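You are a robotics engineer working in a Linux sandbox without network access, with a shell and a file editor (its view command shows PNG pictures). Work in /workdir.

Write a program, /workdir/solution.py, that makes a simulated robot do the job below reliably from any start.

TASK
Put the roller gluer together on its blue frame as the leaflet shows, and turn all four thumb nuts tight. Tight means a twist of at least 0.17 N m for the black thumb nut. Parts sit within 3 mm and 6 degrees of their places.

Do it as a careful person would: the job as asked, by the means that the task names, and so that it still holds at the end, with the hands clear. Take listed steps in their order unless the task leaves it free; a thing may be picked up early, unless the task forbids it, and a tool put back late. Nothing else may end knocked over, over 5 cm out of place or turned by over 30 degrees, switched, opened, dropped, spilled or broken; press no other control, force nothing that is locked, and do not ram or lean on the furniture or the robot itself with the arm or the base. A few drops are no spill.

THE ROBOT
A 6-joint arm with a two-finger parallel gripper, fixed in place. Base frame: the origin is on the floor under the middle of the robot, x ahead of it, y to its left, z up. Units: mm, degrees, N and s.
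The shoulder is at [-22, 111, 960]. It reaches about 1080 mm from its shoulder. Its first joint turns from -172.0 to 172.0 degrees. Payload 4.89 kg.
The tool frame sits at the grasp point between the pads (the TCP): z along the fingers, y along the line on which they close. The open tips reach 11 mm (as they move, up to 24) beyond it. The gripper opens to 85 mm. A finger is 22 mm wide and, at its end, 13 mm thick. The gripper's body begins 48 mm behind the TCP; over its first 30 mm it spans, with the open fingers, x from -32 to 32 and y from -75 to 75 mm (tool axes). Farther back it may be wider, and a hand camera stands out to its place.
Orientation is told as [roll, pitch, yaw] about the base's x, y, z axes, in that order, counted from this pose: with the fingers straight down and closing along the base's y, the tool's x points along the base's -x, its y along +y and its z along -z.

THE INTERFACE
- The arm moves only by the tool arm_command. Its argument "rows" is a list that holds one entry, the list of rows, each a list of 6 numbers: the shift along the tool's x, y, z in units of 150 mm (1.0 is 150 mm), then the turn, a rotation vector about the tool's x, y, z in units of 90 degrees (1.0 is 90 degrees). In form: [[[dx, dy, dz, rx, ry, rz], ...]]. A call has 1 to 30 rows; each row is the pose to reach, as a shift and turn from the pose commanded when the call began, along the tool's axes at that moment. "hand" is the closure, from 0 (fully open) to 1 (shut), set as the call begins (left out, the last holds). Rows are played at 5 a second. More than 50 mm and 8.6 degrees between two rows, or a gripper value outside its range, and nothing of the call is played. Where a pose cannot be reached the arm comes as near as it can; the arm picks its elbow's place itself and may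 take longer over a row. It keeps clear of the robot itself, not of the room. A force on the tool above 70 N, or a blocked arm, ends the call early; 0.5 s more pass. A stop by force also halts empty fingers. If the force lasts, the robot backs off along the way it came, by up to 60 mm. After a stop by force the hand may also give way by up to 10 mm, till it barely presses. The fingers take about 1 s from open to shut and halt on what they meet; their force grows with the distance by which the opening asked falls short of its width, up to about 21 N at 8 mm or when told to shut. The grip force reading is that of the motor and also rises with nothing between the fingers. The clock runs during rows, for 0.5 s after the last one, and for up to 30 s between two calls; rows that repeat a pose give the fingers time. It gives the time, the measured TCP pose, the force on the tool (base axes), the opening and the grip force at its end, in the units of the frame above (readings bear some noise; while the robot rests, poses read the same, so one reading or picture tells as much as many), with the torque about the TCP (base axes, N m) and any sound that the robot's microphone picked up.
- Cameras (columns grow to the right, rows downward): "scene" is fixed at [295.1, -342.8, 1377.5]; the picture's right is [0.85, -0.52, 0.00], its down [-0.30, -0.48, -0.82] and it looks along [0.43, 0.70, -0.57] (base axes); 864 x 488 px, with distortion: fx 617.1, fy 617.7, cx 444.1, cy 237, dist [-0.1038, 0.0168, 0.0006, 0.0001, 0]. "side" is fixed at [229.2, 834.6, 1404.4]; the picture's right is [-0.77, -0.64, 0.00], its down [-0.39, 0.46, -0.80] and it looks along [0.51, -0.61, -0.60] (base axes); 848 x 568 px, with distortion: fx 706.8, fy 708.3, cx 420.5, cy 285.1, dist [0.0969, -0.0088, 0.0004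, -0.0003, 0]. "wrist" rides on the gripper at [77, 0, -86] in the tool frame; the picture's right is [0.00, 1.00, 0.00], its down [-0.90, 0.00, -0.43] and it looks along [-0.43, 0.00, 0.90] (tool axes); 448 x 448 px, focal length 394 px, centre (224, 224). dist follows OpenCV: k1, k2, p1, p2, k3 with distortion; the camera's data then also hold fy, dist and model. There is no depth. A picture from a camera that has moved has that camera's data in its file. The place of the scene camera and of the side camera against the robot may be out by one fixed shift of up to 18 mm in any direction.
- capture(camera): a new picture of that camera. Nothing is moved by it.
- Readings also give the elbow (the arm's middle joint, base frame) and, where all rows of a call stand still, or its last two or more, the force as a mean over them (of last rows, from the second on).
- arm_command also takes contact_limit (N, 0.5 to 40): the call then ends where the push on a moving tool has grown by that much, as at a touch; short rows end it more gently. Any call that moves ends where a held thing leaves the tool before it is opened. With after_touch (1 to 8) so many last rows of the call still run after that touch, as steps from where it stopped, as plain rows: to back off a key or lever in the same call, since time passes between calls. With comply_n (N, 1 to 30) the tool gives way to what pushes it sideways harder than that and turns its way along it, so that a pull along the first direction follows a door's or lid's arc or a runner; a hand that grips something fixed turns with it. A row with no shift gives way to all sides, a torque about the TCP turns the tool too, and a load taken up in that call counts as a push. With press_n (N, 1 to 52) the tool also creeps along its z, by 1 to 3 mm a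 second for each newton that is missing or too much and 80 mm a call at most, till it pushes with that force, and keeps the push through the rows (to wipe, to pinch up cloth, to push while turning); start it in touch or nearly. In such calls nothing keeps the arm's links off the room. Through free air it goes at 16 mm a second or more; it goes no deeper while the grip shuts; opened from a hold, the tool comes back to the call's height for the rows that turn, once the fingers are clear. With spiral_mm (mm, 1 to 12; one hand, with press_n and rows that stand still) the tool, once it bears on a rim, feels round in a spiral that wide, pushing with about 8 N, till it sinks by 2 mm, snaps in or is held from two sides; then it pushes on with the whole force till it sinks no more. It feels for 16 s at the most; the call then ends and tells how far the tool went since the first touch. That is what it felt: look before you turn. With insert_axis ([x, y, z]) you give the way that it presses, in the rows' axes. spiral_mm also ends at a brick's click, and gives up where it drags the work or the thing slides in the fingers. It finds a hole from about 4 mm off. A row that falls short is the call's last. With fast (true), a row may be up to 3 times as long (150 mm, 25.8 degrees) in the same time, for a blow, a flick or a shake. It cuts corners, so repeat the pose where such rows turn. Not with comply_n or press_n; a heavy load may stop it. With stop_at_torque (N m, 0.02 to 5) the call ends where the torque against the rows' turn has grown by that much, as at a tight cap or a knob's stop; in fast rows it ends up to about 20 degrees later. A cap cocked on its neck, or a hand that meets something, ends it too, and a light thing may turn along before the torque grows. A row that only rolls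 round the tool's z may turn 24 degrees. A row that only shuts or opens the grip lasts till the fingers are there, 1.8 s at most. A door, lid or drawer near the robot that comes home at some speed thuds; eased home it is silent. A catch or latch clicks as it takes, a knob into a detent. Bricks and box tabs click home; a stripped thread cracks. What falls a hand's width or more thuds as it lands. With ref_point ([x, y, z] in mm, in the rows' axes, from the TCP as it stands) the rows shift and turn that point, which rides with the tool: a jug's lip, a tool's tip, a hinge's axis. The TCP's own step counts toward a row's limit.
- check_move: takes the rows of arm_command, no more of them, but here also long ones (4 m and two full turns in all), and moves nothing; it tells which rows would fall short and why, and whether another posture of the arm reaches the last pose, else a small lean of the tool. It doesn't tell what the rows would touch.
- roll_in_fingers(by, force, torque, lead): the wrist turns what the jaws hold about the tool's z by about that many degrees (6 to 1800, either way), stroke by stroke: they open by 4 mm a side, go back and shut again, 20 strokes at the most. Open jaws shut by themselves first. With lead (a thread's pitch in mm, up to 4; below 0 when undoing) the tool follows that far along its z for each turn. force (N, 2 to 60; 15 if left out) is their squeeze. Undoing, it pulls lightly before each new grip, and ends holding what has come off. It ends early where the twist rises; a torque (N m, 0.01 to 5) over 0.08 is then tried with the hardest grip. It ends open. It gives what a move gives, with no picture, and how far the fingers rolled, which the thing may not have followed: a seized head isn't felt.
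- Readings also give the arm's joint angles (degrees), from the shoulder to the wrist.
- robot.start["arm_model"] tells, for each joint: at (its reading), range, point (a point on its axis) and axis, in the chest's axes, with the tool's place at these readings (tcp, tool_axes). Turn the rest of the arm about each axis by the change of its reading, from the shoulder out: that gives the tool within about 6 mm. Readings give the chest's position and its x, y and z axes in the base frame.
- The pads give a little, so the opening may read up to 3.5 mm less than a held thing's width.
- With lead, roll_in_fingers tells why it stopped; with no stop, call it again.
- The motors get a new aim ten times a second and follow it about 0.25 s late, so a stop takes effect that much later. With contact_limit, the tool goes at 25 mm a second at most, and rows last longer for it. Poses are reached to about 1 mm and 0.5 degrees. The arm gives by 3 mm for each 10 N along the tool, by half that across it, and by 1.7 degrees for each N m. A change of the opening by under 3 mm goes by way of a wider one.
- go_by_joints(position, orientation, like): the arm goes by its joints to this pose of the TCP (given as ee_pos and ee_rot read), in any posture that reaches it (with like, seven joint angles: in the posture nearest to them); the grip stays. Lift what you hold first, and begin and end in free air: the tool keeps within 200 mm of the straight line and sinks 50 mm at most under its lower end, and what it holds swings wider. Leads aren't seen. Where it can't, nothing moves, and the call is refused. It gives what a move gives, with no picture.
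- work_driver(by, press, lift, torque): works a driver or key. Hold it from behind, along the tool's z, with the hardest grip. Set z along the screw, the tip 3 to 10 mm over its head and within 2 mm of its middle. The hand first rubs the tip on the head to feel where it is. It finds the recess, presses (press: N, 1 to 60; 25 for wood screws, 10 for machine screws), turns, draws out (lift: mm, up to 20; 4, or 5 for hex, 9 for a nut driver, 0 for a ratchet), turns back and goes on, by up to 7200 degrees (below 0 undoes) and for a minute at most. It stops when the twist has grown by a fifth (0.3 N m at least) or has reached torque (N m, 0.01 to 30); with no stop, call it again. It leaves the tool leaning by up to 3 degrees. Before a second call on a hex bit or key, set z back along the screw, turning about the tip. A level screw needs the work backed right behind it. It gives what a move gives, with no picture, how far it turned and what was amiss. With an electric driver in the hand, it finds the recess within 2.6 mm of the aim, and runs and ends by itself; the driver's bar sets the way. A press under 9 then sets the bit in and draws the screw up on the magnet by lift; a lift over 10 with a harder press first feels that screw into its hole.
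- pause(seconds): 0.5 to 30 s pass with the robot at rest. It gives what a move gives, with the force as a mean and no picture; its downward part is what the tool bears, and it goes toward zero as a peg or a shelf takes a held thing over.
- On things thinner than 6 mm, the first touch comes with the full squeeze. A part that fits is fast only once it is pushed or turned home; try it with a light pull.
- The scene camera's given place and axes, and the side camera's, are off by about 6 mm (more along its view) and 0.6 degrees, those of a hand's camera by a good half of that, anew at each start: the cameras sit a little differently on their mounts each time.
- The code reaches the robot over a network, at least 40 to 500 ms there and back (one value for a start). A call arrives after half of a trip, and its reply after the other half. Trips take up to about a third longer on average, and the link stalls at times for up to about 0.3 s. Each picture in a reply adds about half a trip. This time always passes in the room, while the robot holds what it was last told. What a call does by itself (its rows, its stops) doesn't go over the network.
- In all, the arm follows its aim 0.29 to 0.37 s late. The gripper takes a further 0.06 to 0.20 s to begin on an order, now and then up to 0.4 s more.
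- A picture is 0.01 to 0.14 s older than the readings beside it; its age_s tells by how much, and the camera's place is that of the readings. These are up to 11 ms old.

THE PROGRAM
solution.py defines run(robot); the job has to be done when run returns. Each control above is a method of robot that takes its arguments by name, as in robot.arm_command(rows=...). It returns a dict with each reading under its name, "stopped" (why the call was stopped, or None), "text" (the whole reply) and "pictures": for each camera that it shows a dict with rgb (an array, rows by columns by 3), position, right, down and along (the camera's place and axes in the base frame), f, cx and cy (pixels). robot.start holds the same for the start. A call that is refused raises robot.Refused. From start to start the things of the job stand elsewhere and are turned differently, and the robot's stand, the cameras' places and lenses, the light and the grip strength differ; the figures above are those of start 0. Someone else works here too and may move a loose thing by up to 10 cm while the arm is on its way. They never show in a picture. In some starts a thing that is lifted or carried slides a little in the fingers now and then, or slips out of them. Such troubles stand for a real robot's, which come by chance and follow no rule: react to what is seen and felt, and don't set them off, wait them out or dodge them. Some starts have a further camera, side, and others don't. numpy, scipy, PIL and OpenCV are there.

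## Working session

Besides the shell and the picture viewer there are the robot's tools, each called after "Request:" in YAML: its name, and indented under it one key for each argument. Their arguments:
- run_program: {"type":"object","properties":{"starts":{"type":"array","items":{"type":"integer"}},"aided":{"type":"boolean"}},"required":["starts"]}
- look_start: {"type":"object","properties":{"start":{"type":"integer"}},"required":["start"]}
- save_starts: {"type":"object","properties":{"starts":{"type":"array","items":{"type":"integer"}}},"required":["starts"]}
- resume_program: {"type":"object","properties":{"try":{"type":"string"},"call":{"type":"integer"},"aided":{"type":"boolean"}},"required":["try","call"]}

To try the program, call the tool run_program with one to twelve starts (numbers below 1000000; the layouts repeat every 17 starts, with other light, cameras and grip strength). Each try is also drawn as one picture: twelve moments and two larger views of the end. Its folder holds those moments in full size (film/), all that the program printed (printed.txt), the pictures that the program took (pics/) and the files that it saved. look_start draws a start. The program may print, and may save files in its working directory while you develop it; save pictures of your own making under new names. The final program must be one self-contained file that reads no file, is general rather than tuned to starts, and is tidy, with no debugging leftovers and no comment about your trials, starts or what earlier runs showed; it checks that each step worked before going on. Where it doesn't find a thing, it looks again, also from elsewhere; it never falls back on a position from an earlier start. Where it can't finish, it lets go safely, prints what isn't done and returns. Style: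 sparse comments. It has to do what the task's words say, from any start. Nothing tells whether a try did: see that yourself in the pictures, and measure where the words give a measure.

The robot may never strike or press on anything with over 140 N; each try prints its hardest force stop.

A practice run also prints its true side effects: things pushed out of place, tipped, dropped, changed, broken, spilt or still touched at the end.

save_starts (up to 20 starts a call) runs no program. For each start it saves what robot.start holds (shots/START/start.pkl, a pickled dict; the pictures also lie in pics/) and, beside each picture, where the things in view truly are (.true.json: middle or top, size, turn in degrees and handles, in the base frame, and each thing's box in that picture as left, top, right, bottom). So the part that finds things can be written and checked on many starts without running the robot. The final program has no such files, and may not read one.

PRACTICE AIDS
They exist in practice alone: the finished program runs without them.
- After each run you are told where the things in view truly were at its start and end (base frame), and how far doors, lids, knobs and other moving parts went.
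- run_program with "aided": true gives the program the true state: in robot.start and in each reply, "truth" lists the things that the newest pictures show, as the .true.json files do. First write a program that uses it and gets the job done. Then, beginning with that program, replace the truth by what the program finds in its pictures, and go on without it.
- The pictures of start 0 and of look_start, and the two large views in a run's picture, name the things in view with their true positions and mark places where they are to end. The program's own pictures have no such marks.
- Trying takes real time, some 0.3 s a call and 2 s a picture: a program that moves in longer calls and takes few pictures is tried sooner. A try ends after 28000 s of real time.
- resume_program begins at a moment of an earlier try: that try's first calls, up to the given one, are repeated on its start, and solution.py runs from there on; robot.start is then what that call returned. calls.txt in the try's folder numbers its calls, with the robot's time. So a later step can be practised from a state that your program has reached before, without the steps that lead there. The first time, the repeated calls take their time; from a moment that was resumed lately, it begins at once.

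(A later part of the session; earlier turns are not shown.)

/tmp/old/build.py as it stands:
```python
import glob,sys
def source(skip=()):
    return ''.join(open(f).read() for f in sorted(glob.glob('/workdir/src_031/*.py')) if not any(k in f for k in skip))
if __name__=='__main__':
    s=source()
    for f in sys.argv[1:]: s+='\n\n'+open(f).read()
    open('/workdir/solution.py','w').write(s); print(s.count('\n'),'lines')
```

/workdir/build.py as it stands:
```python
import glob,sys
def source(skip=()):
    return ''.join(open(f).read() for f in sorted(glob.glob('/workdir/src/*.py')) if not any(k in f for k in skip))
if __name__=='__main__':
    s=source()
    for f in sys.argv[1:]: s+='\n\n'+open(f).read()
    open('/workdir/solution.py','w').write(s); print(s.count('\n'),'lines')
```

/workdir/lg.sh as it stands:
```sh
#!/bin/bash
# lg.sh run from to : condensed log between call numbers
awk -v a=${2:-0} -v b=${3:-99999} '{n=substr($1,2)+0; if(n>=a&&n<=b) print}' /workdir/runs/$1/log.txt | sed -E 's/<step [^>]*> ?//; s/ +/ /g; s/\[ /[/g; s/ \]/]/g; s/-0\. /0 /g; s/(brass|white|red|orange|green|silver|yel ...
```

Request:
run_program:
  starts: [403,404,405,406,419,424,5003,5005,5009,5011,5012,5014]

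```text
start 403: the program ran to its end; ended at 1487 s after 348 calls; force stops 0; side effects: none; picture: runs/040_start403/film.png
truly, at the start (base frame, mm): brass lower bearing middle [831.0, 410.0, 750.0], turned 4.0 degrees; brass lower bearing middle [694.0, 455.0, 750.0], turned -16.0 degrees; white middle bearing middle [774.0, 494.0, 760.0], turned -142.0 degrees; white middle bearing middle [783.0, 628.0, 760.0], turned -146.0 degrees; red top bearing middle [692.0, 564.0, 750.0], turned -76.0 degrees; red top bearing middle [829.0, 568.0, 750.0], turned -156.0 degrees; orange glue pan middle [953.0, 580.0, 752.0], turned 17.0 degrees; brass glue roller middle [842.0, 300.0, 764.0], turned 92.0 degrees; green press roller middle [621.0, 281.0, 756.0], turned 85.0 degrees; silver bridge plate middle [922.0, 168.0, 753.0], turned -5.0 degrees; yellow rubber buffer middle [813.0, 179.0, 745.0], turned 96.0 degrees; yellow rubber buffer middle [1011.0, 276.0, 745.0], turned 78.0 degrees; cream feed plate middle [936.0, 266.0, 745.0], turned -94.0 degrees; purple guide bar middle [969.0, 483.0, 747.0], turned -88.0 degrees; black thumb nut middle [740.0, 164.0, 748.0], turned -34.0 degrees; black thumb nut middle [696.0, 268.0, 748.0], turned 49.0 degrees
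truly, at the end (base frame, mm): brass lower bearing middle [775.0, 303.0, 774.0], turned -90.0 degrees; brass lower bearing middle [775.0, 407.0, 774.0], turned -91.0 degrees; white middle bearing middle [775.0, 408.0, 805.0], turned -90.0 degrees; white middle bearing middle [775.0, 303.0, 805.0], turned 90.0 degrees; red top bearing middle [775.0, 407.0, 836.0], turned -90.0 degrees; red top bearing middle [775.0, 303.0, 836.0], turned -90.0 degrees; orange glue pan middle [774.0, 356.0, 764.0], turned 90.0 degrees; brass glue roller middle [775.0, 342.0, 785.0], turned -90.0 degrees; green press roller middle [775.0, 355.0, 825.0], turned -90.0 degrees; silver bridge plate middle [776.0, 356.0, 859.0], turned 90.0 degrees; yellow rubber buffer middle [795.0, 304.0, 859.0], turned 68.0 degrees; yellow rubber buffer middle [756.0, 407.0, 859.0], turned 127.0 degrees; cream feed plate middle [687.0, 346.0, 804.0], turned -90.0 degrees; purple guide bar middle [680.0, 330.0, 816.0], turned -90.0 degrees; black thumb nut middle [652.0, 329.0, 831.0], turned -72.0 degrees; black thumb nut middle [794.0, 303.0, 872.0], turned 18.0 degrees
The gluer is together, and its four thumb nuts are tight.
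done 18 calls 348 2278s MB 354 cpu 369

start 404: the program ran to its end; ended at 1373 s after 313 calls; force stops 0; side effects: none; picture: runs/040_start404/film.png
truly, at the start (base frame, mm): brass lower bearing middle [751.0, 479.0, 750.0], turned 55.0 degrees; brass lower bearing middle [571.0, 463.0, 750.0], turned 128.0 degrees; white middle bearing middle [561.0, 414.0, 760.0], turned 73.0 degrees; white middle bearing middle [693.0, 476.0, 760.0], turned -4.0 degrees; red top bearing middle [538.0, 604.0, 750.0], turned 1.0 degrees; red top bearing middle [834.0, 564.0, 750.0], turned 58.0 degrees; orange glue pan middle [911.0, 588.0, 752.0], turned -92.0 degrees; brass glue roller middle [903.0, 329.0, 764.0], turned -70.0 degrees; green press roller middle [747.0, 372.0, 761.0], turned 55.0 degrees; silver bridge plate middle [821.0, 154.0, 753.0], turned -14.0 degrees; yellow rubber buffer middle [592.0, 271.0, 745.0], turned -28.0 degrees; yellow rubber buffer middle [545.0, 162.0, 745.0], turned -38.0 degrees; cream feed plate middle [855.0, 251.0, 745.0], turned -81.0 degrees; purple guide bar middle [609.0, 574.0, 747.0], turned -164.0 degrees; black thumb nut middle [675.0, 223.0, 748.0], turned -2.0 degrees; black thumb nut middle [621.0, 198.0, 748.0], turned 170.0 degrees
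truly, at the end (base frame, mm): brass lower bearing middle [675.0, 304.0, 774.0], turned 90.0 degrees; brass lower bearing middle [675.0, 407.0, 774.0], turned 90.0 degrees; white middle bearing middle [675.0, 407.0, 805.0], turned 90.0 degrees; white middle bearing middle [675.0, 303.0, 805.0], turned 90.0 degrees; red top bearing middle [675.0, 407.0, 836.0], turned -90.0 degrees; red top bearing middle [675.0, 303.0, 836.0], turned 90.0 degrees; orange glue pan middle [675.0, 356.0, 764.0], turned 90.0 degrees; brass glue roller middle [675.0, 342.0, 785.0], turned -90.0 degrees; green press roller middle [675.0, 354.0, 825.0], turned 90.0 degrees; silver bridge plate middle [675.0, 356.0, 859.0], turned 90.0 degrees; yellow rubber buffer middle [695.0, 304.0, 859.0], turned 83.0 degrees; yellow rubber buffer middle [655.0, 407.0, 859.0], turned -49.0 degrees; cream feed plate middle [587.0, 346.0, 804.0], turned -90.0 degrees; purple guide bar middle [579.0, 328.0, 816.0], turned -90.0 degrees; black thumb nut middle [655.0, 407.0, 872.0], turned -106.0 degrees; black thumb nut middle [552.0, 329.0, 831.0], turned 160.0 degrees
The gluer is together, and its four thumb nuts are tight.
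done 18 calls 313 1902s MB 374 cpu 133

start 405: the program ran to its end; ended at 1322 s after 311 calls; force stops 0; side effects: none; picture: runs/040_start405/film.png
truly, at the start (base frame, mm): brass lower bearing middle [799.0, -145.0, 750.0], turned 80.0 degrees; brass lower bearing middle [809.0, 162.0, 750.0], turned -138.0 degrees; white middle bearing middle [572.0, -152.0, 760.0], turned -179.0 degrees; white middle bearing middle [759.0, -24.0, 760.0], turned -166.0 degrees; red top bearing middle [683.0, 188.0, 750.0], turned -171.0 degrees; red top bearing middle [677.0, -171.0, 750.0], turned 157.0 degrees; orange glue pan middle [852.0, -56.0, 752.0], turned -12.0 degrees; brass glue roller middle [527.0, 121.0, 764.0], turned -104.0 degrees; green press roller middle [870.0, 74.0, 756.0], turned 166.0 degrees; silver bridge plate middle [397.0, -54.0, 753.0], turned -100.0 degrees; yellow rubber buffer middle [480.0, 175.0, 745.0], turned -114.0 degrees; yellow rubber buffer middle [352.0, 178.0, 745.0], turned 175.0 degrees; cream feed plate middle [502.0, -70.0, 745.0], turned -171.0 degrees; purple guide bar middle [748.0, -129.0, 747.0], turned 10.0 degrees; black thumb nut middle [519.0, 239.0, 748.0], turned 17.0 degrees; black thumb nut middle [404.0, 127.0, 748.0], turned -157.0 degrees
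truly, at the end (base frame, mm): brass lower bearing middle [553.0, 75.0, 774.0], turned 0.0 degrees; brass lower bearing middle [657.0, 75.0, 774.0], turned -180.0 degrees; white middle bearing middle [553.0, 75.0, 805.0], turned 1.0 degrees; white middle bearing middle [658.0, 75.0, 805.0], turned 0.0 degrees; red top bearing middle [658.0, 75.0, 836.0], turned 0.0 degrees; red top bearing middle [553.0, 75.0, 836.0], turned -180.0 degrees; orange glue pan middle [604.0, 74.0, 764.0], turned 0.0 degrees; brass glue roller middle [592.0, 75.0, 785.0], turned -180.0 degrees; green press roller middle [605.0, 75.0, 825.0], turned -179.0 degrees; silver bridge plate middle [605.0, 75.0, 859.0], turned 0.0 degrees; yellow rubber buffer middle [553.0, 55.0, 859.0], turned -72.0 degrees; yellow rubber buffer middle [657.0, 93.0, 859.0], turned 173.0 degrees; cream feed plate middle [595.0, 163.0, 804.0], turned -180.0 degrees; purple guide bar middle [579.0, 170.0, 816.0], turned 0.0 degrees; black thumb nut middle [553.0, 56.0, 872.0], turned 94.0 degrees; black thumb nut middle [657.0, 95.0, 872.0], turned 130.0 degrees
The gluer is together, and its four thumb nuts are tight.
done 18 calls 311 1763s MB 365 cpu 117

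start 406: the program ran to its end; ended at 1407 s after 287 calls; force stops 0; side effects: none; picture: runs/040_start406/film.png
truly, at the start (base frame, mm): brass lower bearing middle [709.0, 450.0, 750.0], turned -137.0 degrees; brass lower bearing middle [599.0, 193.0, 750.0], turned -146.0 degrees; white middle bearing middle [852.0, 450.0, 760.0], turned 49.0 degrees; white middle bearing middle [632.0, 441.0, 760.0], turned -108.0 degrees; red top bearing middle [913.0, 493.0, 750.0], turned 111.0 degrees; red top bearing middle [768.0, 507.0, 750.0], turned -40.0 degrees; orange glue pan middle [636.0, 365.0, 752.0], turned -78.0 degrees; brass glue roller middle [875.0, 67.0, 764.0], turned 104.0 degrees; green press roller middle [674.0, 74.0, 756.0], turned -145.0 degrees; silver bridge plate middle [919.0, 114.0, 753.0], turned 115.0 degrees; yellow rubber buffer middle [732.0, 132.0, 745.0], turned 43.0 degrees; yellow rubber buffer middle [785.0, 34.0, 745.0], turned 102.0 degrees; cream feed plate middle [803.0, 149.0, 745.0], turned 171.0 degrees; purple guide bar middle [963.0, 398.0, 747.0], turned -9.0 degrees; black thumb nut middle [581.0, 19.0, 748.0], turned 97.0 degrees; black thumb nut middle [576.0, 108.0, 748.0], turned 71.0 degrees
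truly, at the end (base frame, mm): brass lower bearing middle [725.0, 307.0, 774.0], turned -90.0 degrees; brass lower bearing middle [725.0, 203.0, 774.0], turned 90.0 degrees; white middle bearing middle [725.0, 203.0, 805.0], turned 90.0 degrees; white middle bearing middle [725.0, 307.0, 805.0], turned -90.0 degrees; red top bearing middle [725.0, 203.0, 836.0], turned 90.0 degrees; red top bearing middle [725.0, 307.0, 836.0], turned -90.0 degrees; orange glue pan middle [724.0, 254.0, 764.0], turned -90.0 degrees; brass glue roller middle [724.0, 242.0, 785.0], turned -90.0 degrees; green press roller middle [725.0, 254.0, 825.0], turned -90.0 degrees; silver bridge plate middle [726.0, 255.0, 859.0], turned -90.0 degrees; yellow rubber buffer middle [744.0, 203.0, 859.0], turned -68.0 degrees; yellow rubber buffer middle [705.0, 308.0, 859.0], turned 173.0 degrees; cream feed plate middle [639.0, 246.0, 804.0], turned -90.0 degrees; purple guide bar middle [629.0, 229.0, 816.0], turned 90.0 degrees; black thumb nut middle [602.0, 229.0, 831.0], turned 54.0 degrees; black thumb nut middle [705.0, 307.0, 872.0], turned -81.0 degrees
The gluer is together, and its four thumb nuts are tight.
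done 18 calls 287 1920s MB 392 cpu 137

start 419: the program ran to its end; ended at 1374 s after 315 calls; force stops 0; side effects: none; picture: runs/040_start419/film.png
truly, at the start (base frame, mm): brass lower bearing middle [814.0, -334.0, 750.0], turned 25.0 degrees; brass lower bearing middle [478.0, -242.0, 750.0], turned -34.0 degrees; white middle bearing middle [642.0, -624.0, 760.0], turned -59.0 degrees; white middle bearing middle [730.0, -281.0, 760.0], turned -60.0 degrees; red top bearing middle [610.0, -283.0, 750.0], turned -173.0 degrees; red top bearing middle [776.0, -411.0, 750.0], turned 129.0 degrees; orange glue pan middle [738.0, -540.0, 752.0], turned 21.0 degrees; brass glue roller middle [573.0, -530.0, 776.0], turned -178.0 degrees; green press roller middle [482.0, -418.0, 768.0], turned -58.0 degrees; silver bridge plate middle [343.0, -459.0, 753.0], turned -87.0 degrees; yellow rubber buffer middle [424.0, -273.0, 745.0], turned -77.0 degrees; yellow rubber buffer middle [365.0, -234.0, 745.0], turned 136.0 degrees; cream feed plate middle [444.0, -498.0, 745.0], turned 9.0 degrees; purple guide bar middle [688.0, -352.0, 747.0], turned -79.0 degrees; black thumb nut middle [540.0, -213.0, 748.0], turned 34.0 degrees; black thumb nut middle [464.0, -357.0, 748.0], turned -67.0 degrees
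truly, at the end (base frame, mm): brass lower bearing middle [607.0, -375.0, 774.0], turned 0.0 degrees; brass lower bearing middle [503.0, -375.0, 774.0], turned 0.0 degrees; white middle bearing middle [503.0, -375.0, 805.0], turned 0.0 degrees; white middle bearing middle [606.0, -375.0, 805.0], turned 0.0 degrees; red top bearing middle [504.0, -375.0, 836.0], turned -180.0 degrees; red top bearing middle [608.0, -375.0, 836.0], turned -180.0 degrees; orange glue pan middle [556.0, -375.0, 764.0], turned 180.0 degrees; brass glue roller middle [541.0, -375.0, 785.0], turned 180.0 degrees; green press roller middle [555.0, -375.0, 825.0], turned 0.0 degrees; silver bridge plate middle [556.0, -375.0, 859.0], turned 0.0 degrees; yellow rubber buffer middle [504.0, -395.0, 859.0], turned -122.0 degrees; yellow rubber buffer middle [606.0, -356.0, 859.0], turned 94.0 degrees; cream feed plate middle [545.0, -289.0, 804.0], turned -180.0 degrees; purple guide bar middle [529.0, -280.0, 816.0], turned 0.0 degrees; black thumb nut middle [607.0, -355.0, 872.0], turned -95.0 degrees; black thumb nut middle [529.0, -252.0, 831.0], turned 166.0 degrees
The gluer is together, and its four thumb nuts are tight.
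done 18 calls 315 1946s MB 384 cpu 164

start 424: the program ran to its end; ended at 1470 s after 367 calls; force stops 0; side effects: none; picture: runs/040_start424/film.png
truly, at the start (base frame, mm): brass lower bearing middle [596.0, 81.0, 750.0], turned -98.0 degrees; brass lower bearing middle [686.0, 353.0, 750.0], turned -53.0 degrees; white middle bearing middle [617.0, 341.0, 760.0], turned -165.0 degrees; white middle bearing middle [927.0, 14.0, 760.0], turned -11.0 degrees; red top bearing middle [696.0, 406.0, 750.0], turned 60.0 degrees; red top bearing middle [616.0, 425.0, 750.0], turned 0.0 degrees; orange glue pan middle [556.0, 415.0, 752.0], turned 176.0 degrees; brass glue roller middle [630.0, -18.0, 764.0], turned 44.0 degrees; green press roller middle [783.0, 354.0, 756.0], turned -76.0 degrees; silver bridge plate middle [800.0, -45.0, 753.0], turned -2.0 degrees; yellow rubber buffer middle [729.0, 162.0, 745.0], turned -13.0 degrees; yellow rubber buffer middle [720.0, 69.0, 745.0], turned 91.0 degrees; cream feed plate middle [803.0, 54.0, 745.0], turned -73.0 degrees; purple guide bar middle [891.0, 356.0, 747.0], turned -37.0 degrees; black thumb nut middle [592.0, 208.0, 748.0], turned -61.0 degrees; black thumb nut middle [518.0, -5.0, 748.0], turned -129.0 degrees
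truly, at the end (base frame, mm): brass lower bearing middle [675.0, 103.0, 774.0], turned -90.0 degrees; brass lower bearing middle [675.0, 207.0, 774.0], turned -91.0 degrees; white middle bearing middle [675.0, 208.0, 805.0], turned -90.0 degrees; white middle bearing middle [675.0, 103.0, 805.0], turned 90.0 degrees; red top bearing middle [675.0, 103.0, 836.0], turned -90.0 degrees; red top bearing middle [675.0, 207.0, 836.0], turned 90.0 degrees; orange glue pan middle [675.0, 155.0, 764.0], turned -90.0 degrees; brass glue roller middle [675.0, 143.0, 785.0], turned -90.0 degrees; green press roller middle [675.0, 154.0, 825.0], turned 90.0 degrees; silver bridge plate middle [675.0, 155.0, 859.0], turned 90.0 degrees; yellow rubber buffer middle [695.0, 103.0, 859.0], turned -15.0 degrees; yellow rubber buffer middle [656.0, 208.0, 859.0], turned -23.0 degrees; cream feed plate middle [587.0, 145.0, 804.0], turned -90.0 degrees; purple guide bar middle [580.0, 130.0, 816.0], turned -90.0 degrees; black thumb nut middle [695.0, 103.0, 872.0], turned -165.0 degrees; black thumb nut middle [552.0, 129.0, 831.0], turned 139.0 degrees
The gluer is together, and its four thumb nuts are tight.
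done 18 calls 367 2060s MB 378 cpu 173

start 5003: the program ran to its end; ended at 1385 s after 306 calls; force stops 0; side effects: none; picture: runs/040_start5003/film.png
truly, at the start (base frame, mm): brass lower bearing middle [696.0, 376.0, 750.0], turned 154.0 degrees; brass lower bearing middle [659.0, 295.0, 750.0], turned 145.0 degrees; white middle bearing middle [875.0, 326.0, 760.0], turned 114.0 degrees; white middle bearing middle [599.0, 478.0, 760.0], turned -164.0 degrees; red top bearing middle [591.0, 331.0, 750.0], turned -92.0 degrees; red top bearing middle [772.0, 369.0, 750.0], turned -42.0 degrees; orange glue pan middle [932.0, 431.0, 752.0], turned -43.0 degrees; brass glue roller middle [950.0, 163.0, 764.0], turned 85.0 degrees; green press roller middle [643.0, 96.0, 756.0], turned 36.0 degrees; silver bridge plate middle [873.0, -18.0, 753.0], turned 4.0 degrees; yellow rubber buffer middle [571.0, -6.0, 745.0], turned -178.0 degrees; yellow rubber buffer middle [610.0, 21.0, 745.0], turned -17.0 degrees; cream feed plate middle [837.0, 85.0, 745.0], turned 177.0 degrees; purple guide bar middle [849.0, 409.0, 747.0], turned 10.0 degrees; black thumb nut middle [604.0, 273.0, 748.0], turned -55.0 degrees; black thumb nut middle [738.0, 36.0, 748.0], turned -41.0 degrees
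truly, at the end (base frame, mm): brass lower bearing middle [725.0, 257.0, 774.0], turned 90.0 degrees; brass lower bearing middle [725.0, 153.0, 774.0], turned 90.0 degrees; white middle bearing middle [725.0, 258.0, 805.0], turned 90.0 degrees; white middle bearing middle [725.0, 153.0, 805.0], turned -90.0 degrees; red top bearing middle [725.0, 258.0, 836.0], turned -90.0 degrees; red top bearing middle [725.0, 153.0, 836.0], turned -90.0 degrees; orange glue pan middle [725.0, 206.0, 764.0], turned -90.0 degrees; brass glue roller middle [725.0, 192.0, 785.0], turned -90.0 degrees; green press roller middle [725.0, 205.0, 825.0], turned 90.0 degrees; silver bridge plate middle [726.0, 205.0, 859.0], turned 90.0 degrees; yellow rubber buffer middle [705.0, 256.0, 859.0], turned -175.0 degrees; yellow rubber buffer middle [745.0, 154.0, 859.0], turned -23.0 degrees; cream feed plate middle [638.0, 196.0, 804.0], turned -90.0 degrees; purple guide bar middle [630.0, 178.0, 816.0], turned 90.0 degrees; black thumb nut middle [744.0, 153.0, 872.0], turned 179.0 degrees; black thumb nut middle [705.0, 257.0, 872.0], turned 131.0 degrees
The gluer is together, and its four thumb nuts are tight.
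done 18 calls 306 1868s MB 371 cpu 128

start 5005: the program ran to its end; ended at 1297 s after 295 calls; force stops 0; side effects: none; picture: runs/040_start5005/film.png
truly, at the start (base frame, mm): brass lower bearing middle [775.0, 429.0, 750.0], turned 155.0 degrees; brass lower bearing middle [726.0, 532.0, 750.0], turned -138.0 degrees; white middle bearing middle [962.0, 412.0, 760.0], turned 62.0 degrees; white middle bearing middle [699.0, 441.0, 760.0], turned 20.0 degrees; red top bearing middle [666.0, 500.0, 750.0], turned -160.0 degrees; red top bearing middle [600.0, 135.0, 750.0], turned -109.0 degrees; orange glue pan middle [932.0, 538.0, 752.0], turned 13.0 degrees; brass glue roller middle [888.0, 321.0, 776.0], turned -90.0 degrees; green press roller middle [774.0, 211.0, 756.0], turned 48.0 degrees; silver bridge plate middle [824.0, 89.0, 753.0], turned -6.0 degrees; yellow rubber buffer middle [641.0, 387.0, 745.0], turned 33.0 degrees; yellow rubber buffer middle [962.0, 121.0, 745.0], turned -156.0 degrees; cream feed plate middle [846.0, 180.0, 745.0], turned -95.0 degrees; purple guide bar middle [826.0, 529.0, 747.0], turned -65.0 degrees; black thumb nut middle [593.0, 365.0, 748.0], turned 21.0 degrees; black thumb nut middle [638.0, 227.0, 748.0], turned 138.0 degrees
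truly, at the end (base frame, mm): brass lower bearing middle [725.0, 357.0, 774.0], turned 90.0 degrees; brass lower bearing middle [725.0, 253.0, 774.0], turned -90.0 degrees; white middle bearing middle [725.0, 253.0, 805.0], turned 90.0 degrees; white middle bearing middle [725.0, 357.0, 805.0], turned 90.0 degrees; red top bearing middle [725.0, 253.0, 836.0], turned -90.0 degrees; red top bearing middle [725.0, 357.0, 836.0], turned -90.0 degrees; orange glue pan middle [725.0, 305.0, 764.0], turned 90.0 degrees; brass glue roller middle [724.0, 291.0, 785.0], turned -90.0 degrees; green press roller middle [725.0, 304.0, 825.0], turned 90.0 degrees; silver bridge plate middle [726.0, 305.0, 859.0], turned 90.0 degrees; yellow rubber buffer middle [744.0, 254.0, 859.0], turned 128.0 degrees; yellow rubber buffer middle [705.0, 358.0, 859.0], turned -142.0 degrees; cream feed plate middle [638.0, 296.0, 804.0], turned -90.0 degrees; purple guide bar middle [630.0, 278.0, 816.0], turned -90.0 degrees; black thumb nut middle [705.0, 357.0, 872.0], turned -101.0 degrees; black thumb nut middle [744.0, 253.0, 872.0], turned -58.0 degrees
The gluer is together, and its four thumb nuts are tight.
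done 18 calls 295 1870s MB 372 cpu 140

start 5009: the program ran to its end; ended at 1367 s after 312 calls; force stops 0; side effects: none; picture: runs/040_start5009/film.png
truly, at the start (base frame, mm): brass lower bearing middle [814.0, -334.0, 750.0], turned 25.0 degrees; brass lower bearing middle [478.0, -242.0, 750.0], turned -34.0 degrees; white middle bearing middle [642.0, -624.0, 760.0], turned -59.0 degrees; white middle bearing middle [730.0, -281.0, 760.0], turned -60.0 degrees; red top bearing middle [610.0, -283.0, 750.0], turned -173.0 degrees; red top bearing middle [776.0, -411.0, 750.0], turned 129.0 degrees; orange glue pan middle [738.0, -540.0, 752.0], turned 21.0 degrees; brass glue roller middle [573.0, -530.0, 776.0], turned -178.0 degrees; green press roller middle [482.0, -418.0, 768.0], turned -58.0 degrees; silver bridge plate middle [343.0, -459.0, 753.0], turned -87.0 degrees; yellow rubber buffer middle [424.0, -273.0, 745.0], turned -77.0 degrees; yellow rubber buffer middle [365.0, -234.0, 745.0], turned 136.0 degrees; cream feed plate middle [444.0, -498.0, 745.0], turned 9.0 degrees; purple guide bar middle [688.0, -352.0, 747.0], turned -79.0 degrees; black thumb nut middle [540.0, -213.0, 748.0], turned 34.0 degrees; black thumb nut middle [464.0, -357.0, 748.0], turned -67.0 degrees
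truly, at the end (base frame, mm): brass lower bearing middle [607.0, -375.0, 774.0], turned 0.0 degrees; brass lower bearing middle [503.0, -375.0, 774.0], turned -1.0 degrees; white middle bearing middle [503.0, -375.0, 805.0], turned 0.0 degrees; white middle bearing middle [607.0, -375.0, 805.0], turned 0.0 degrees; red top bearing middle [503.0, -375.0, 836.0], turned 0.0 degrees; red top bearing middle [608.0, -375.0, 836.0], turned 180.0 degrees; orange glue pan middle [555.0, -375.0, 764.0], turned -180.0 degrees; brass glue roller middle [542.0, -375.0, 785.0], turned 180.0 degrees; green press roller middle [554.0, -375.0, 825.0], turned 0.0 degrees; silver bridge plate middle [555.0, -376.0, 859.0], turned 0.0 degrees; yellow rubber buffer middle [503.0, -395.0, 859.0], turned -101.0 degrees; yellow rubber buffer middle [608.0, -356.0, 859.0], turned 140.0 degrees; cream feed plate middle [547.0, -289.0, 804.0], turned -180.0 degrees; purple guide bar middle [529.0, -279.0, 816.0], turned 0.0 degrees; black thumb nut middle [607.0, -355.0, 872.0], turned -88.0 degrees; black thumb nut middle [529.0, -252.0, 831.0], turned -86.0 degrees
The gluer is together, and its four thumb nuts are tight.
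done 18 calls 312 1910s MB 378 cpu 163

start 5011: the program ran to its end; ended at 1277 s after 293 calls; force stops 0; side effects: none; picture: runs/040_start5011/film.png
truly, at the start (base frame, mm): brass lower bearing middle [751.0, 478.0, 750.0], turned 55.0 degrees; brass lower bearing middle [571.0, 463.0, 750.0], turned 128.0 degrees; white middle bearing middle [562.0, 414.0, 760.0], turned 73.0 degrees; white middle bearing middle [693.0, 476.0, 760.0], turned -4.0 degrees; red top bearing middle [538.0, 604.0, 750.0], turned 1.0 degrees; red top bearing middle [834.0, 564.0, 750.0], turned 58.0 degrees; orange glue pan middle [911.0, 588.0, 752.0], turned -92.0 degrees; brass glue roller middle [903.0, 328.0, 764.0], turned -70.0 degrees; green press roller middle [747.0, 372.0, 761.0], turned 55.0 degrees; silver bridge plate middle [821.0, 153.0, 753.0], turned -14.0 degrees; yellow rubber buffer middle [592.0, 271.0, 745.0], turned -28.0 degrees; yellow rubber buffer middle [545.0, 162.0, 745.0], turned -38.0 degrees; cream feed plate middle [855.0, 251.0, 745.0], turned -81.0 degrees; purple guide bar middle [609.0, 574.0, 747.0], turned -164.0 degrees; black thumb nut middle [675.0, 222.0, 748.0], turned -2.0 degrees; black thumb nut middle [621.0, 198.0, 748.0], turned 170.0 degrees
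truly, at the end (base frame, mm): brass lower bearing middle [675.0, 303.0, 774.0], turned 91.0 degrees; brass lower bearing middle [675.0, 407.0, 774.0], turned 90.0 degrees; white middle bearing middle [675.0, 408.0, 805.0], turned 90.0 degrees; white middle bearing middle [675.0, 303.0, 805.0], turned 90.0 degrees; red top bearing middle [676.0, 408.0, 836.0], turned -90.0 degrees; red top bearing middle [675.0, 303.0, 836.0], turned 90.0 degrees; orange glue pan middle [675.0, 354.0, 764.0], turned 90.0 degrees; brass glue roller middle [675.0, 341.0, 785.0], turned -90.0 degrees; green press roller middle [675.0, 354.0, 825.0], turned 90.0 degrees; silver bridge plate middle [676.0, 355.0, 859.0], turned 90.0 degrees; yellow rubber buffer middle [695.0, 303.0, 859.0], turned -83.0 degrees; yellow rubber buffer middle [655.0, 407.0, 859.0], turned -64.0 degrees; cream feed plate middle [588.0, 346.0, 804.0], turned -90.0 degrees; purple guide bar middle [580.0, 329.0, 816.0], turned -90.0 degrees; black thumb nut middle [655.0, 407.0, 872.0], turned -95.0 degrees; black thumb nut middle [607.0, 329.0, 831.0], turned 127.0 degrees
The gluer is together, and its four thumb nuts are tight.
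done 18 calls 293 1829s MB 375 cpu 130

start 5012: the program ran to its end; ended at 1326 s after 304 calls; force stops 0; side effects: none; picture: runs/040_start5012/film.png
truly, at the start (base frame, mm): brass lower bearing middle [799.0, -145.0, 750.0], turned 80.0 degrees; brass lower bearing middle [809.0, 162.0, 750.0], turned -138.0 degrees; white middle bearing middle [572.0, -152.0, 760.0], turned -179.0 degrees; white middle bearing middle [759.0, -24.0, 760.0], turned -166.0 degrees; red top bearing middle [683.0, 188.0, 750.0], turned -171.0 degrees; red top bearing middle [677.0, -171.0, 750.0], turned 157.0 degrees; orange glue pan middle [852.0, -56.0, 752.0], turned -12.0 degrees; brass glue roller middle [527.0, 121.0, 764.0], turned -104.0 degrees; green press roller middle [870.0, 74.0, 756.0], turned 166.0 degrees; silver bridge plate middle [397.0, -54.0, 753.0], turned -100.0 degrees; yellow rubber buffer middle [480.0, 175.0, 745.0], turned -114.0 degrees; yellow rubber buffer middle [352.0, 178.0, 745.0], turned 175.0 degrees; cream feed plate middle [502.0, -70.0, 745.0], turned -171.0 degrees; purple guide bar middle [748.0, -129.0, 747.0], turned 10.0 degrees; black thumb nut middle [519.0, 239.0, 748.0], turned 17.0 degrees; black thumb nut middle [404.0, 127.0, 748.0], turned -157.0 degrees
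truly, at the end (base frame, mm): brass lower bearing middle [553.0, 75.0, 774.0], turned 0.0 degrees; brass lower bearing middle [657.0, 75.0, 774.0], turned -180.0 degrees; white middle bearing middle [553.0, 75.0, 805.0], turned 0.0 degrees; white middle bearing middle [658.0, 75.0, 805.0], turned 0.0 degrees; red top bearing middle [658.0, 75.0, 836.0], turned 0.0 degrees; red top bearing middle [554.0, 75.0, 836.0], turned 180.0 degrees; orange glue pan middle [605.0, 76.0, 764.0], turned 0.0 degrees; brass glue roller middle [592.0, 75.0, 785.0], turned 180.0 degrees; green press roller middle [605.0, 75.0, 825.0], turned -180.0 degrees; silver bridge plate middle [606.0, 75.0, 859.0], turned 0.0 degrees; yellow rubber buffer middle [552.0, 55.0, 859.0], turned -140.0 degrees; yellow rubber buffer middle [657.0, 95.0, 859.0], turned 174.0 degrees; cream feed plate middle [597.0, 163.0, 804.0], turned -180.0 degrees; purple guide bar middle [579.0, 170.0, 816.0], turned 0.0 degrees; black thumb nut middle [553.0, 56.0, 872.0], turned 89.0 degrees; black thumb nut middle [579.0, 143.0, 831.0], turned -150.0 degrees
The gluer is together, and its four thumb nuts are tight.
done 18 calls 304 1836s MB 347 cpu 127

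start 5014: the program ran to its end; ended at 1359 s after 320 calls; force stops 0; side effects: none; picture: runs/040_start5014/film.png
truly, at the start (base frame, mm): brass lower bearing middle [596.0, 81.0, 750.0], turned -98.0 degrees; brass lower bearing middle [686.0, 353.0, 750.0], turned -53.0 degrees; white middle bearing middle [617.0, 341.0, 760.0], turned -165.0 degrees; white middle bearing middle [927.0, 14.0, 760.0], turned -11.0 degrees; red top bearing middle [696.0, 406.0, 750.0], turned 60.0 degrees; red top bearing middle [616.0, 425.0, 750.0], turned 0.0 degrees; orange glue pan middle [556.0, 415.0, 752.0], turned 176.0 degrees; brass glue roller middle [630.0, -18.0, 764.0], turned 44.0 degrees; green press roller middle [783.0, 354.0, 756.0], turned -76.0 degrees; silver bridge plate middle [800.0, -45.0, 753.0], turned -2.0 degrees; yellow rubber buffer middle [729.0, 162.0, 745.0], turned -13.0 degrees; yellow rubber buffer middle [720.0, 69.0, 745.0], turned 91.0 degrees; cream feed plate middle [803.0, 54.0, 745.0], turned -73.0 degrees; purple guide bar middle [891.0, 356.0, 747.0], turned -37.0 degrees; black thumb nut middle [592.0, 208.0, 748.0], turned -61.0 degrees; black thumb nut middle [518.0, -5.0, 748.0], turned -129.0 degrees
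truly, at the end (base frame, mm): brass lower bearing middle [675.0, 103.0, 774.0], turned -90.0 degrees; brass lower bearing middle [675.0, 207.0, 774.0], turned -90.0 degrees; white middle bearing middle [675.0, 207.0, 805.0], turned -90.0 degrees; white middle bearing middle [675.0, 103.0, 805.0], turned 90.0 degrees; red top bearing middle [675.0, 207.0, 836.0], turned 90.0 degrees; red top bearing middle [675.0, 103.0, 836.0], turned 90.0 degrees; orange glue pan middle [674.0, 155.0, 764.0], turned -90.0 degrees; brass glue roller middle [675.0, 142.0, 785.0], turned -90.0 degrees; green press roller middle [675.0, 154.0, 825.0], turned 90.0 degrees; silver bridge plate middle [676.0, 156.0, 859.0], turned 90.0 degrees; yellow rubber buffer middle [694.0, 102.0, 859.0], turned 84.0 degrees; yellow rubber buffer middle [655.0, 207.0, 859.0], turned 67.0 degrees; cream feed plate middle [589.0, 147.0, 804.0], turned -90.0 degrees; purple guide bar middle [580.0, 129.0, 816.0], turned -90.0 degrees; black thumb nut middle [655.0, 207.0, 872.0], turned -170.0 degrees; black thumb nut middle [552.0, 129.0, 831.0], turned 144.0 degrees
The gluer is together, and its four thumb nuts are tight.
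done 18 calls 320 1864s MB 377 cpu 140
```

```bash
cd /workdir && python sm.py '040*' | cut -c1-900; grep -H heard runs/040_*/log.txt | cut -c1-260; for r in runs/040_*; do echo -n "$(grep -c ' pause' $r/calls.txt)/$(grep -c '\] recover' $r/log.txt) "; done
```

```text
040_start403 | 1:regrasp lay_down#25 set_aside(roller)#29 lay_down#34 | 4:hang@2 | 5:spiral hang@59 | 6:regrasp lay_down#107 | 9:regrasp lay_down#156 | 12:regrasp lay_down#201 | 13:roll?#234 | 14:roll?#254 | 15:SLIP#265 recover#265 lose(plate)#266 v foundT second_view#270 v confirm#272 uncover(plate)#272 lose(plate)#274 re v foundT second_view#281 v confirm#283 | END done 18 2278s
040_start404 | 1:set_aside(roller)#21 lay_down#26 | 3:spiral hang@52 | 4:slid(5,0d) | 6:slid(4,3d) | 7:hang@5 | 15:SLIP#238 recover#238 lose(plate)#239 v foundT second_view#243 v confirm#245 | END done 18 1902s
040_start405 | 1:spiral hang@5 | 3:spiral hang@52 | 4:hang@-1 j | 14:v lose(nut)#208 foundT second_view#208 REACH#209 recover#209 v v | 18:regrasp lay_down#285 | END done 18 1763s
040_start406 | 2:spiral hang@52 | 3:hang@18 | 4:hang@2 | 7:hang@-1 | 11:spiral hang@15 | 13:roll?#194 | 14:roll?#214 | 18:roll?#282 | END done 18 1920s
040_start419 | 3:hang@33 | 4:set_aside(roller)#60 lay_down#65 set_aside(nut)#69 lay_down#74 | 6:hang@23 | 7:hang@4 | 9:regrasp lay_down#147 spiral hang@18 | 11:hang@4 | END done 18 1946s
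040_start424 | 1:SLIP#28 recover#28 lose(pan)#29 v foundT second_view#33 v confirm#35 v foundT second_view#38 v confirm#40 REJECT#40 regrasp lay_down#45 | 3:regrasp lay_down#83 | 7:hang@3 j | 8:recover#157 lose(bearing)#158 SLIP#159 v foundT second_view#162 v confirm#164 | 9:set_aside(buffer)#176 lay_down#180 regrasp lay_down#189 regrasp lay_down#199 | 10:set_aside(buffer)#216 lay_down#220 | 14:roll?#298 | END done 18 2060s
040_start5003 | 1:regrasp lay_down#25 | 3:v lose(bearing)#63 foundT second_view#63 v confirm#65 slid(4,0d) hang@54 | 4:slid(1,4d) lay_down#86 | 14:roll?#235 | END done 18 1868s
040_start5005 | 1:regrasp lay_down#25 | 4:hang@-1 j | 5:hang@12 | 6:spiral hang@59 | 7:hang@-1 | 11:hang@2 | 14:roll?#223 | END done 18 1870s
040_start5009 | 4:set_aside(roller)#60 lay_down#66 set_aside(nut)#70 lay_down#75 | 6:spiral hang@58 | 7:hang@-1 | 9:regrasp lay_down#148 | 13:roll?#219 | END done 18 1910s
040_start5011 | 1:set_aside(roller)#21 lay_down#25 regrasp lay_down#37 | 14:roll?#224 | END done 18 1829s
040_start5012 | 4:hang@-0 j | 9:v lose(bearing)#137 foundT second_view#137 v confirm#139 hang@4 | 18:regrasp lay_down#278 | END done 18 1836s
040_start5014 | 3:regrasp lay_down#50 recover#63 lose(bearing)#64 v second_view#68 v confirm#70 | 7:hang@2 | 9:set_aside(buffer)#132 lay_down#136 | 10:set_aside(buffer)#154 lay_down#158 | 11:hang@5 | 13:SLIP#207 recover#207 lose(nut)#208 v foundT second_view#212 v confirm#214 | 14:roll?#250 | 16:slid(3,0d) | 18:slid(3,0d) | END done 18 1864s
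runs/040_start403/log.txt:[265 1863s]    arm_command {} -> heard: thud | stopped in row 11: the held thing left the tool; the commanded pose is now the measured one
runs/040_start424/log.txt:[28 223s]    arm_command {} -> heard: thud | stopped in row 17: the held thing left the tool; the commanded pose is now the measured one
1/1 1/1 1/1 0/0 0/0 2/2 0/0 0/0 0/0 0/0 0/0 2/2 
```

```bash
cd /workdir && ./lg.sh 040_start405 203 222 260; echo ----; ./lg.sh 040_start403 258 292 220; echo ----; ./lg.sh 040_start5014 55 72 220
```

```text
[203 1043s] play True to [189.56 6.5 29.24] err [-0.04 -0.6 -0.38] 0.25 f [-0.4 0.8 -0.6]
[203 1043s] = close_in True
[205 1045s] seek 
[208 1051s] view 51 [190. 6. 0.] missing []
[208 1051s] follow [51] thumb nut False (-0.00 0.00 0.99 sh1.0) (0.00 0.00 0.99 sh1.0) d [0. 0. 0.] [0. 0. 0.]
[208 1051s] lose <thumb nut [189.6 6.5 8.]>
[208 1052s] found True <thumb nut [234.2 52.9 8.]> up[0 0. 1.]
[208 1052s] second_view <thumb nut [234.2 52.9 8.]> .
[209 1056s] arm_command {'hand': 0.0} -> out of reach, approached as far as the arm can: row 9 (row 9: the arm would meet the robot's body; short by 4.0 mm and 4.0 degrees)
[209 1056s] play False to [352.15 48.79 119.75] err [-82.62 -20.2 63.71] 56.89 f [-0.2 0.3 -0.6]
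[209 1056s] !! second_view Upset 
[209 1056s] !! seek Upset 
[209 1056s] recover
[211 1059s] seek 
[213 1065s] view 52 [190. 6. 0.] missing []
[216 1070s] view 53 [190. 6. 0.] missing []
[216 1071s] take <thumb nut [200.8 -52.2 8.]> <plan c1 w24/36 G[0. 0. 21.] t0> .
[218 1078s] follow [54] thumb nut True (0.94 0.95 0.98 sh1.0) d [0.17 0.16 0.] [0. 0 0.]
[218 1078s] close_in .
[219 1082s] play True to [200.99 -52.01 29.24] err [0.74 -1.21 0.12] 0.34 f [-0.7 0. 0.3]
[219 1082s] = close_in True
[220 1084s] = take <plan c1 w24/36 G[0. 0. 21.] t0>
----
[259 1846s] follow [58] thumb nut True (0.89 0.98 0.99 sh1.0) d [0.7 -0.47 0.11] [-1.6 -1.7 -0.]
[259 1846s] ACCEPT 14 thumb nut [0.54 -0.38 -0.29]
[259 1847s] take <feed plate [89.1 160.6 5.]> <plan c12 w58/71 G[0. 0. 16.] t0> .
[261 1853s] follow [59] feed plate True (0.84 1.00 0.97 sh1.0) d [-0.15 0.21 -0.] [0 0. -0.1]
[261 1853s] close_in .
[262 1856s] play True to [88.95 160.85 21.32] err [-0.37 0.42 -0.63] 0.41 f [0.4 0 -0.6]
[262 1856s] = close_in True
[263 1859s] = take <plan c12 w58/71 G[0. 0. 16.] t0>
[265 1863s] arm_command {} -> heard: thud | stopped in row 11: the held thing left the tool; the commanded pose is now the measuone
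[265 1863s] play False to [9.03 -86.5 114.39] err [29.48 94.35 56.06] 2.28 f [0 -0.7 0.3]
[265 1863s] !! insert Upset 
[265 1863s] recover
[266 1865s] lose <feed plate [39.5 8.7 155.3]>
[267 1866s] seek 
[270 1870s] view 60 [39. 9. 0.] missing ['feed plate']
[270 1873s] found True <feed plate [68.7 101.7 5.]> up[0. 0 1.]
[270 1873s] second_view <feed plate [68.7 101.7 5.]> .
[272 1879s] view 61 [69. 102. 5.] missing []
[272 1879s] = second_view .
[272 1879s] confirm <feed plate [68.7 101.7 5.]> 60 61
[272 1881s] kept <feed plate [68.8 101.6 5.]> up[0 0. 1.]
[272 1882s] uncover <feed plate [68.8 101.6 5.]>
[272 1885s] drag <feed plate [68.8 101.6 5.]> . .
[274 1891s] lose <feed plate [68.8 101.6 5.]>
[274 1891s] close_in .
[275 1893s] play True to [42.49 75.86 47.98] err [-0.26 -0.45 0.63] 0.31 f [0.6 0 -0.8]
[275 1893s] = close_in True
[276 1895s] play False to [42.49 75.86 33.98] err [0.14 0.25 0.83] 0.35 f [0.4 0.6 -0.2]
[277 1901s] play True to [70.92 104.39 34.81] err [-0.07 -0.6 -0.11] 0.10 f [0.2 -0.2 2.5]
[278 1902s] seek 
[281 1906s] view 62 [69. 102. 0.] missing ['feed plate']
[281 1909s] found True <feed plate [95.4 128.2 5.]> up[0. 0 1.]
[281 1909s] second_view <feed plate [95.4 128.2 5.]> .
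[283 1916s] view 63 [95. 128. 5.] missing []
[283 1916s] = second_view .
[283 1916s] confirm <feed plate [95.4 128.2 5.]> 62 63
[283 1918s] kept <feed plate [95.6 128.1 5.]> up[0 0. 1.]
[283 1920s] take <feed plate [95.6 128.1 5.]> <plan c7 w58/71 G[0. 0. 16.] t0> .
[285 1926s] follow [64] feed plate True (0.87 0.98 0.95 sh1.0) d [-0.11 -0.05 -0.] [0 0 -0.]
[285 1926s] close_in .
[286 1929s] play True to [95.48 128.08 21.32] err [-0.12 -0.09 -0.34] 0.22 f [0. 0. 0.1]
[286 1929s] = close_in True
[287 1931s] = take <plan c7 w58/71 G[0. 0. 16.] t0>
[290 1938s] held 65 True (0.88 1.00 0.98 sh1.0) (0.87 1.00 0.99 sh1.0) (0.86 0.69 0.99 sh1.0) d [-0.39 0.13 0.85] [0. 0 0.] w 57.7 frame [-0.08 -0.16 0.] 147 384
[290 1938s] lower . 0
[291 1941s] play False to [9.09 -87.64 78.53] err [0.26 -0.32 2.04] 0.36 f [0.8 1. 1.]
[291 1941s] at [0.35 -0.26 -0.46] shift [-0.07 -0.15 0.]
----
[57 480s] follow [18] lower bearing True (0.94 0.97 0.98 sh1.0) d [0.44 0.07 0.] [0 0. -0.1]
[57 481s] close_in .
[58 484s] play True to [-151.33 8.53 34.46] err [0 -0.34 -0.49] 0.28 f [-0.7 0.1 0.1]
[58 484s] = close_in True
[59 488s] = take <plan c10 w19/32 G[0. 0. 24.] t0>
[62 505s] held 19 True (0.89 0.95 0.98 sh1.0) (0.90 0.93 0.97 sh1.0) (0.90 0.95 0.95 sh1.0) d [-0.08 -0.04 0.] [0. 0 -0.] w 19.5 frame [-0.07 -0.23 0.04] 383 492
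[62 505s] lower . 25.25054521470271
[63 512s] play False to [52.59 -0.48 83.32] err [-0.85 -0.01 8.94] 0.07 f [-1.6 0 1.]
[63 512s] !! lower Upset 
[63 512s] !! insert Upset 
[63 512s] recover
[64 514s] lose <lower bearing [51.8 -0.2 68.7]>
[65 516s] seek 
[68 522s] view 20 [52. 0 0.] missing ['lower bearing']
[68 523s] second_view <lower bearing [51.6 -0.2 36.4]> .
[70 531s] view 21 [52. 0 36.] missing []
[70 531s] = second_view .
[70 531s] confirm <lower bearing [51.6 -0.2 36.4]> 20 21
[70 545s] kept <lower bearing [51.6 0 34.5]> up[0. 0. 1.]
[70 545s] ACCEPT 3 lower bearing [-0.36 -0.04 0.]
[70 546s] take <glue roller [183. -54.6 24.]> <plan c8 w48/61 G[0. 0. 13.] t0> .
[72 556s] follow [22] glue roller True (0.88 0.93 0.98 sh1.0) d [-0.79 -0.06 -0.97] [0.1 0.1 -0.1]
[72 556s] close_in .
```

```bash
cd /workdir && python build.py && cp solution.py final_041.py && awk 'length>120' solution.py; grep -n -E 'open\(|pickle|truth|print\(|import ' solution.py; OMP_NUM_THREADS=1 python -c "import solution"; md5sum solution.py
```

```text
1959 lines
7:import collections
8:import contextlib
9:import copy
10:import functools
11:import itertools
12:import math
13:import re
15:import cv2
16:import numpy as np
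17:from scipy import ndimage
18:from scipy.spatial.transform import Rotation
1955:        print("The gluer is together, and its four thumb nuts are tight.")
1957:        print(f"Stopped: {str(why) or type(why).__name__}.")
1958:        print("Not fitted:", ", ".join(step.kind.name for step in STEPS[len(job.done):]))
3d3934e75aa990a0a2e92b8d74034bcd  solution.py
```

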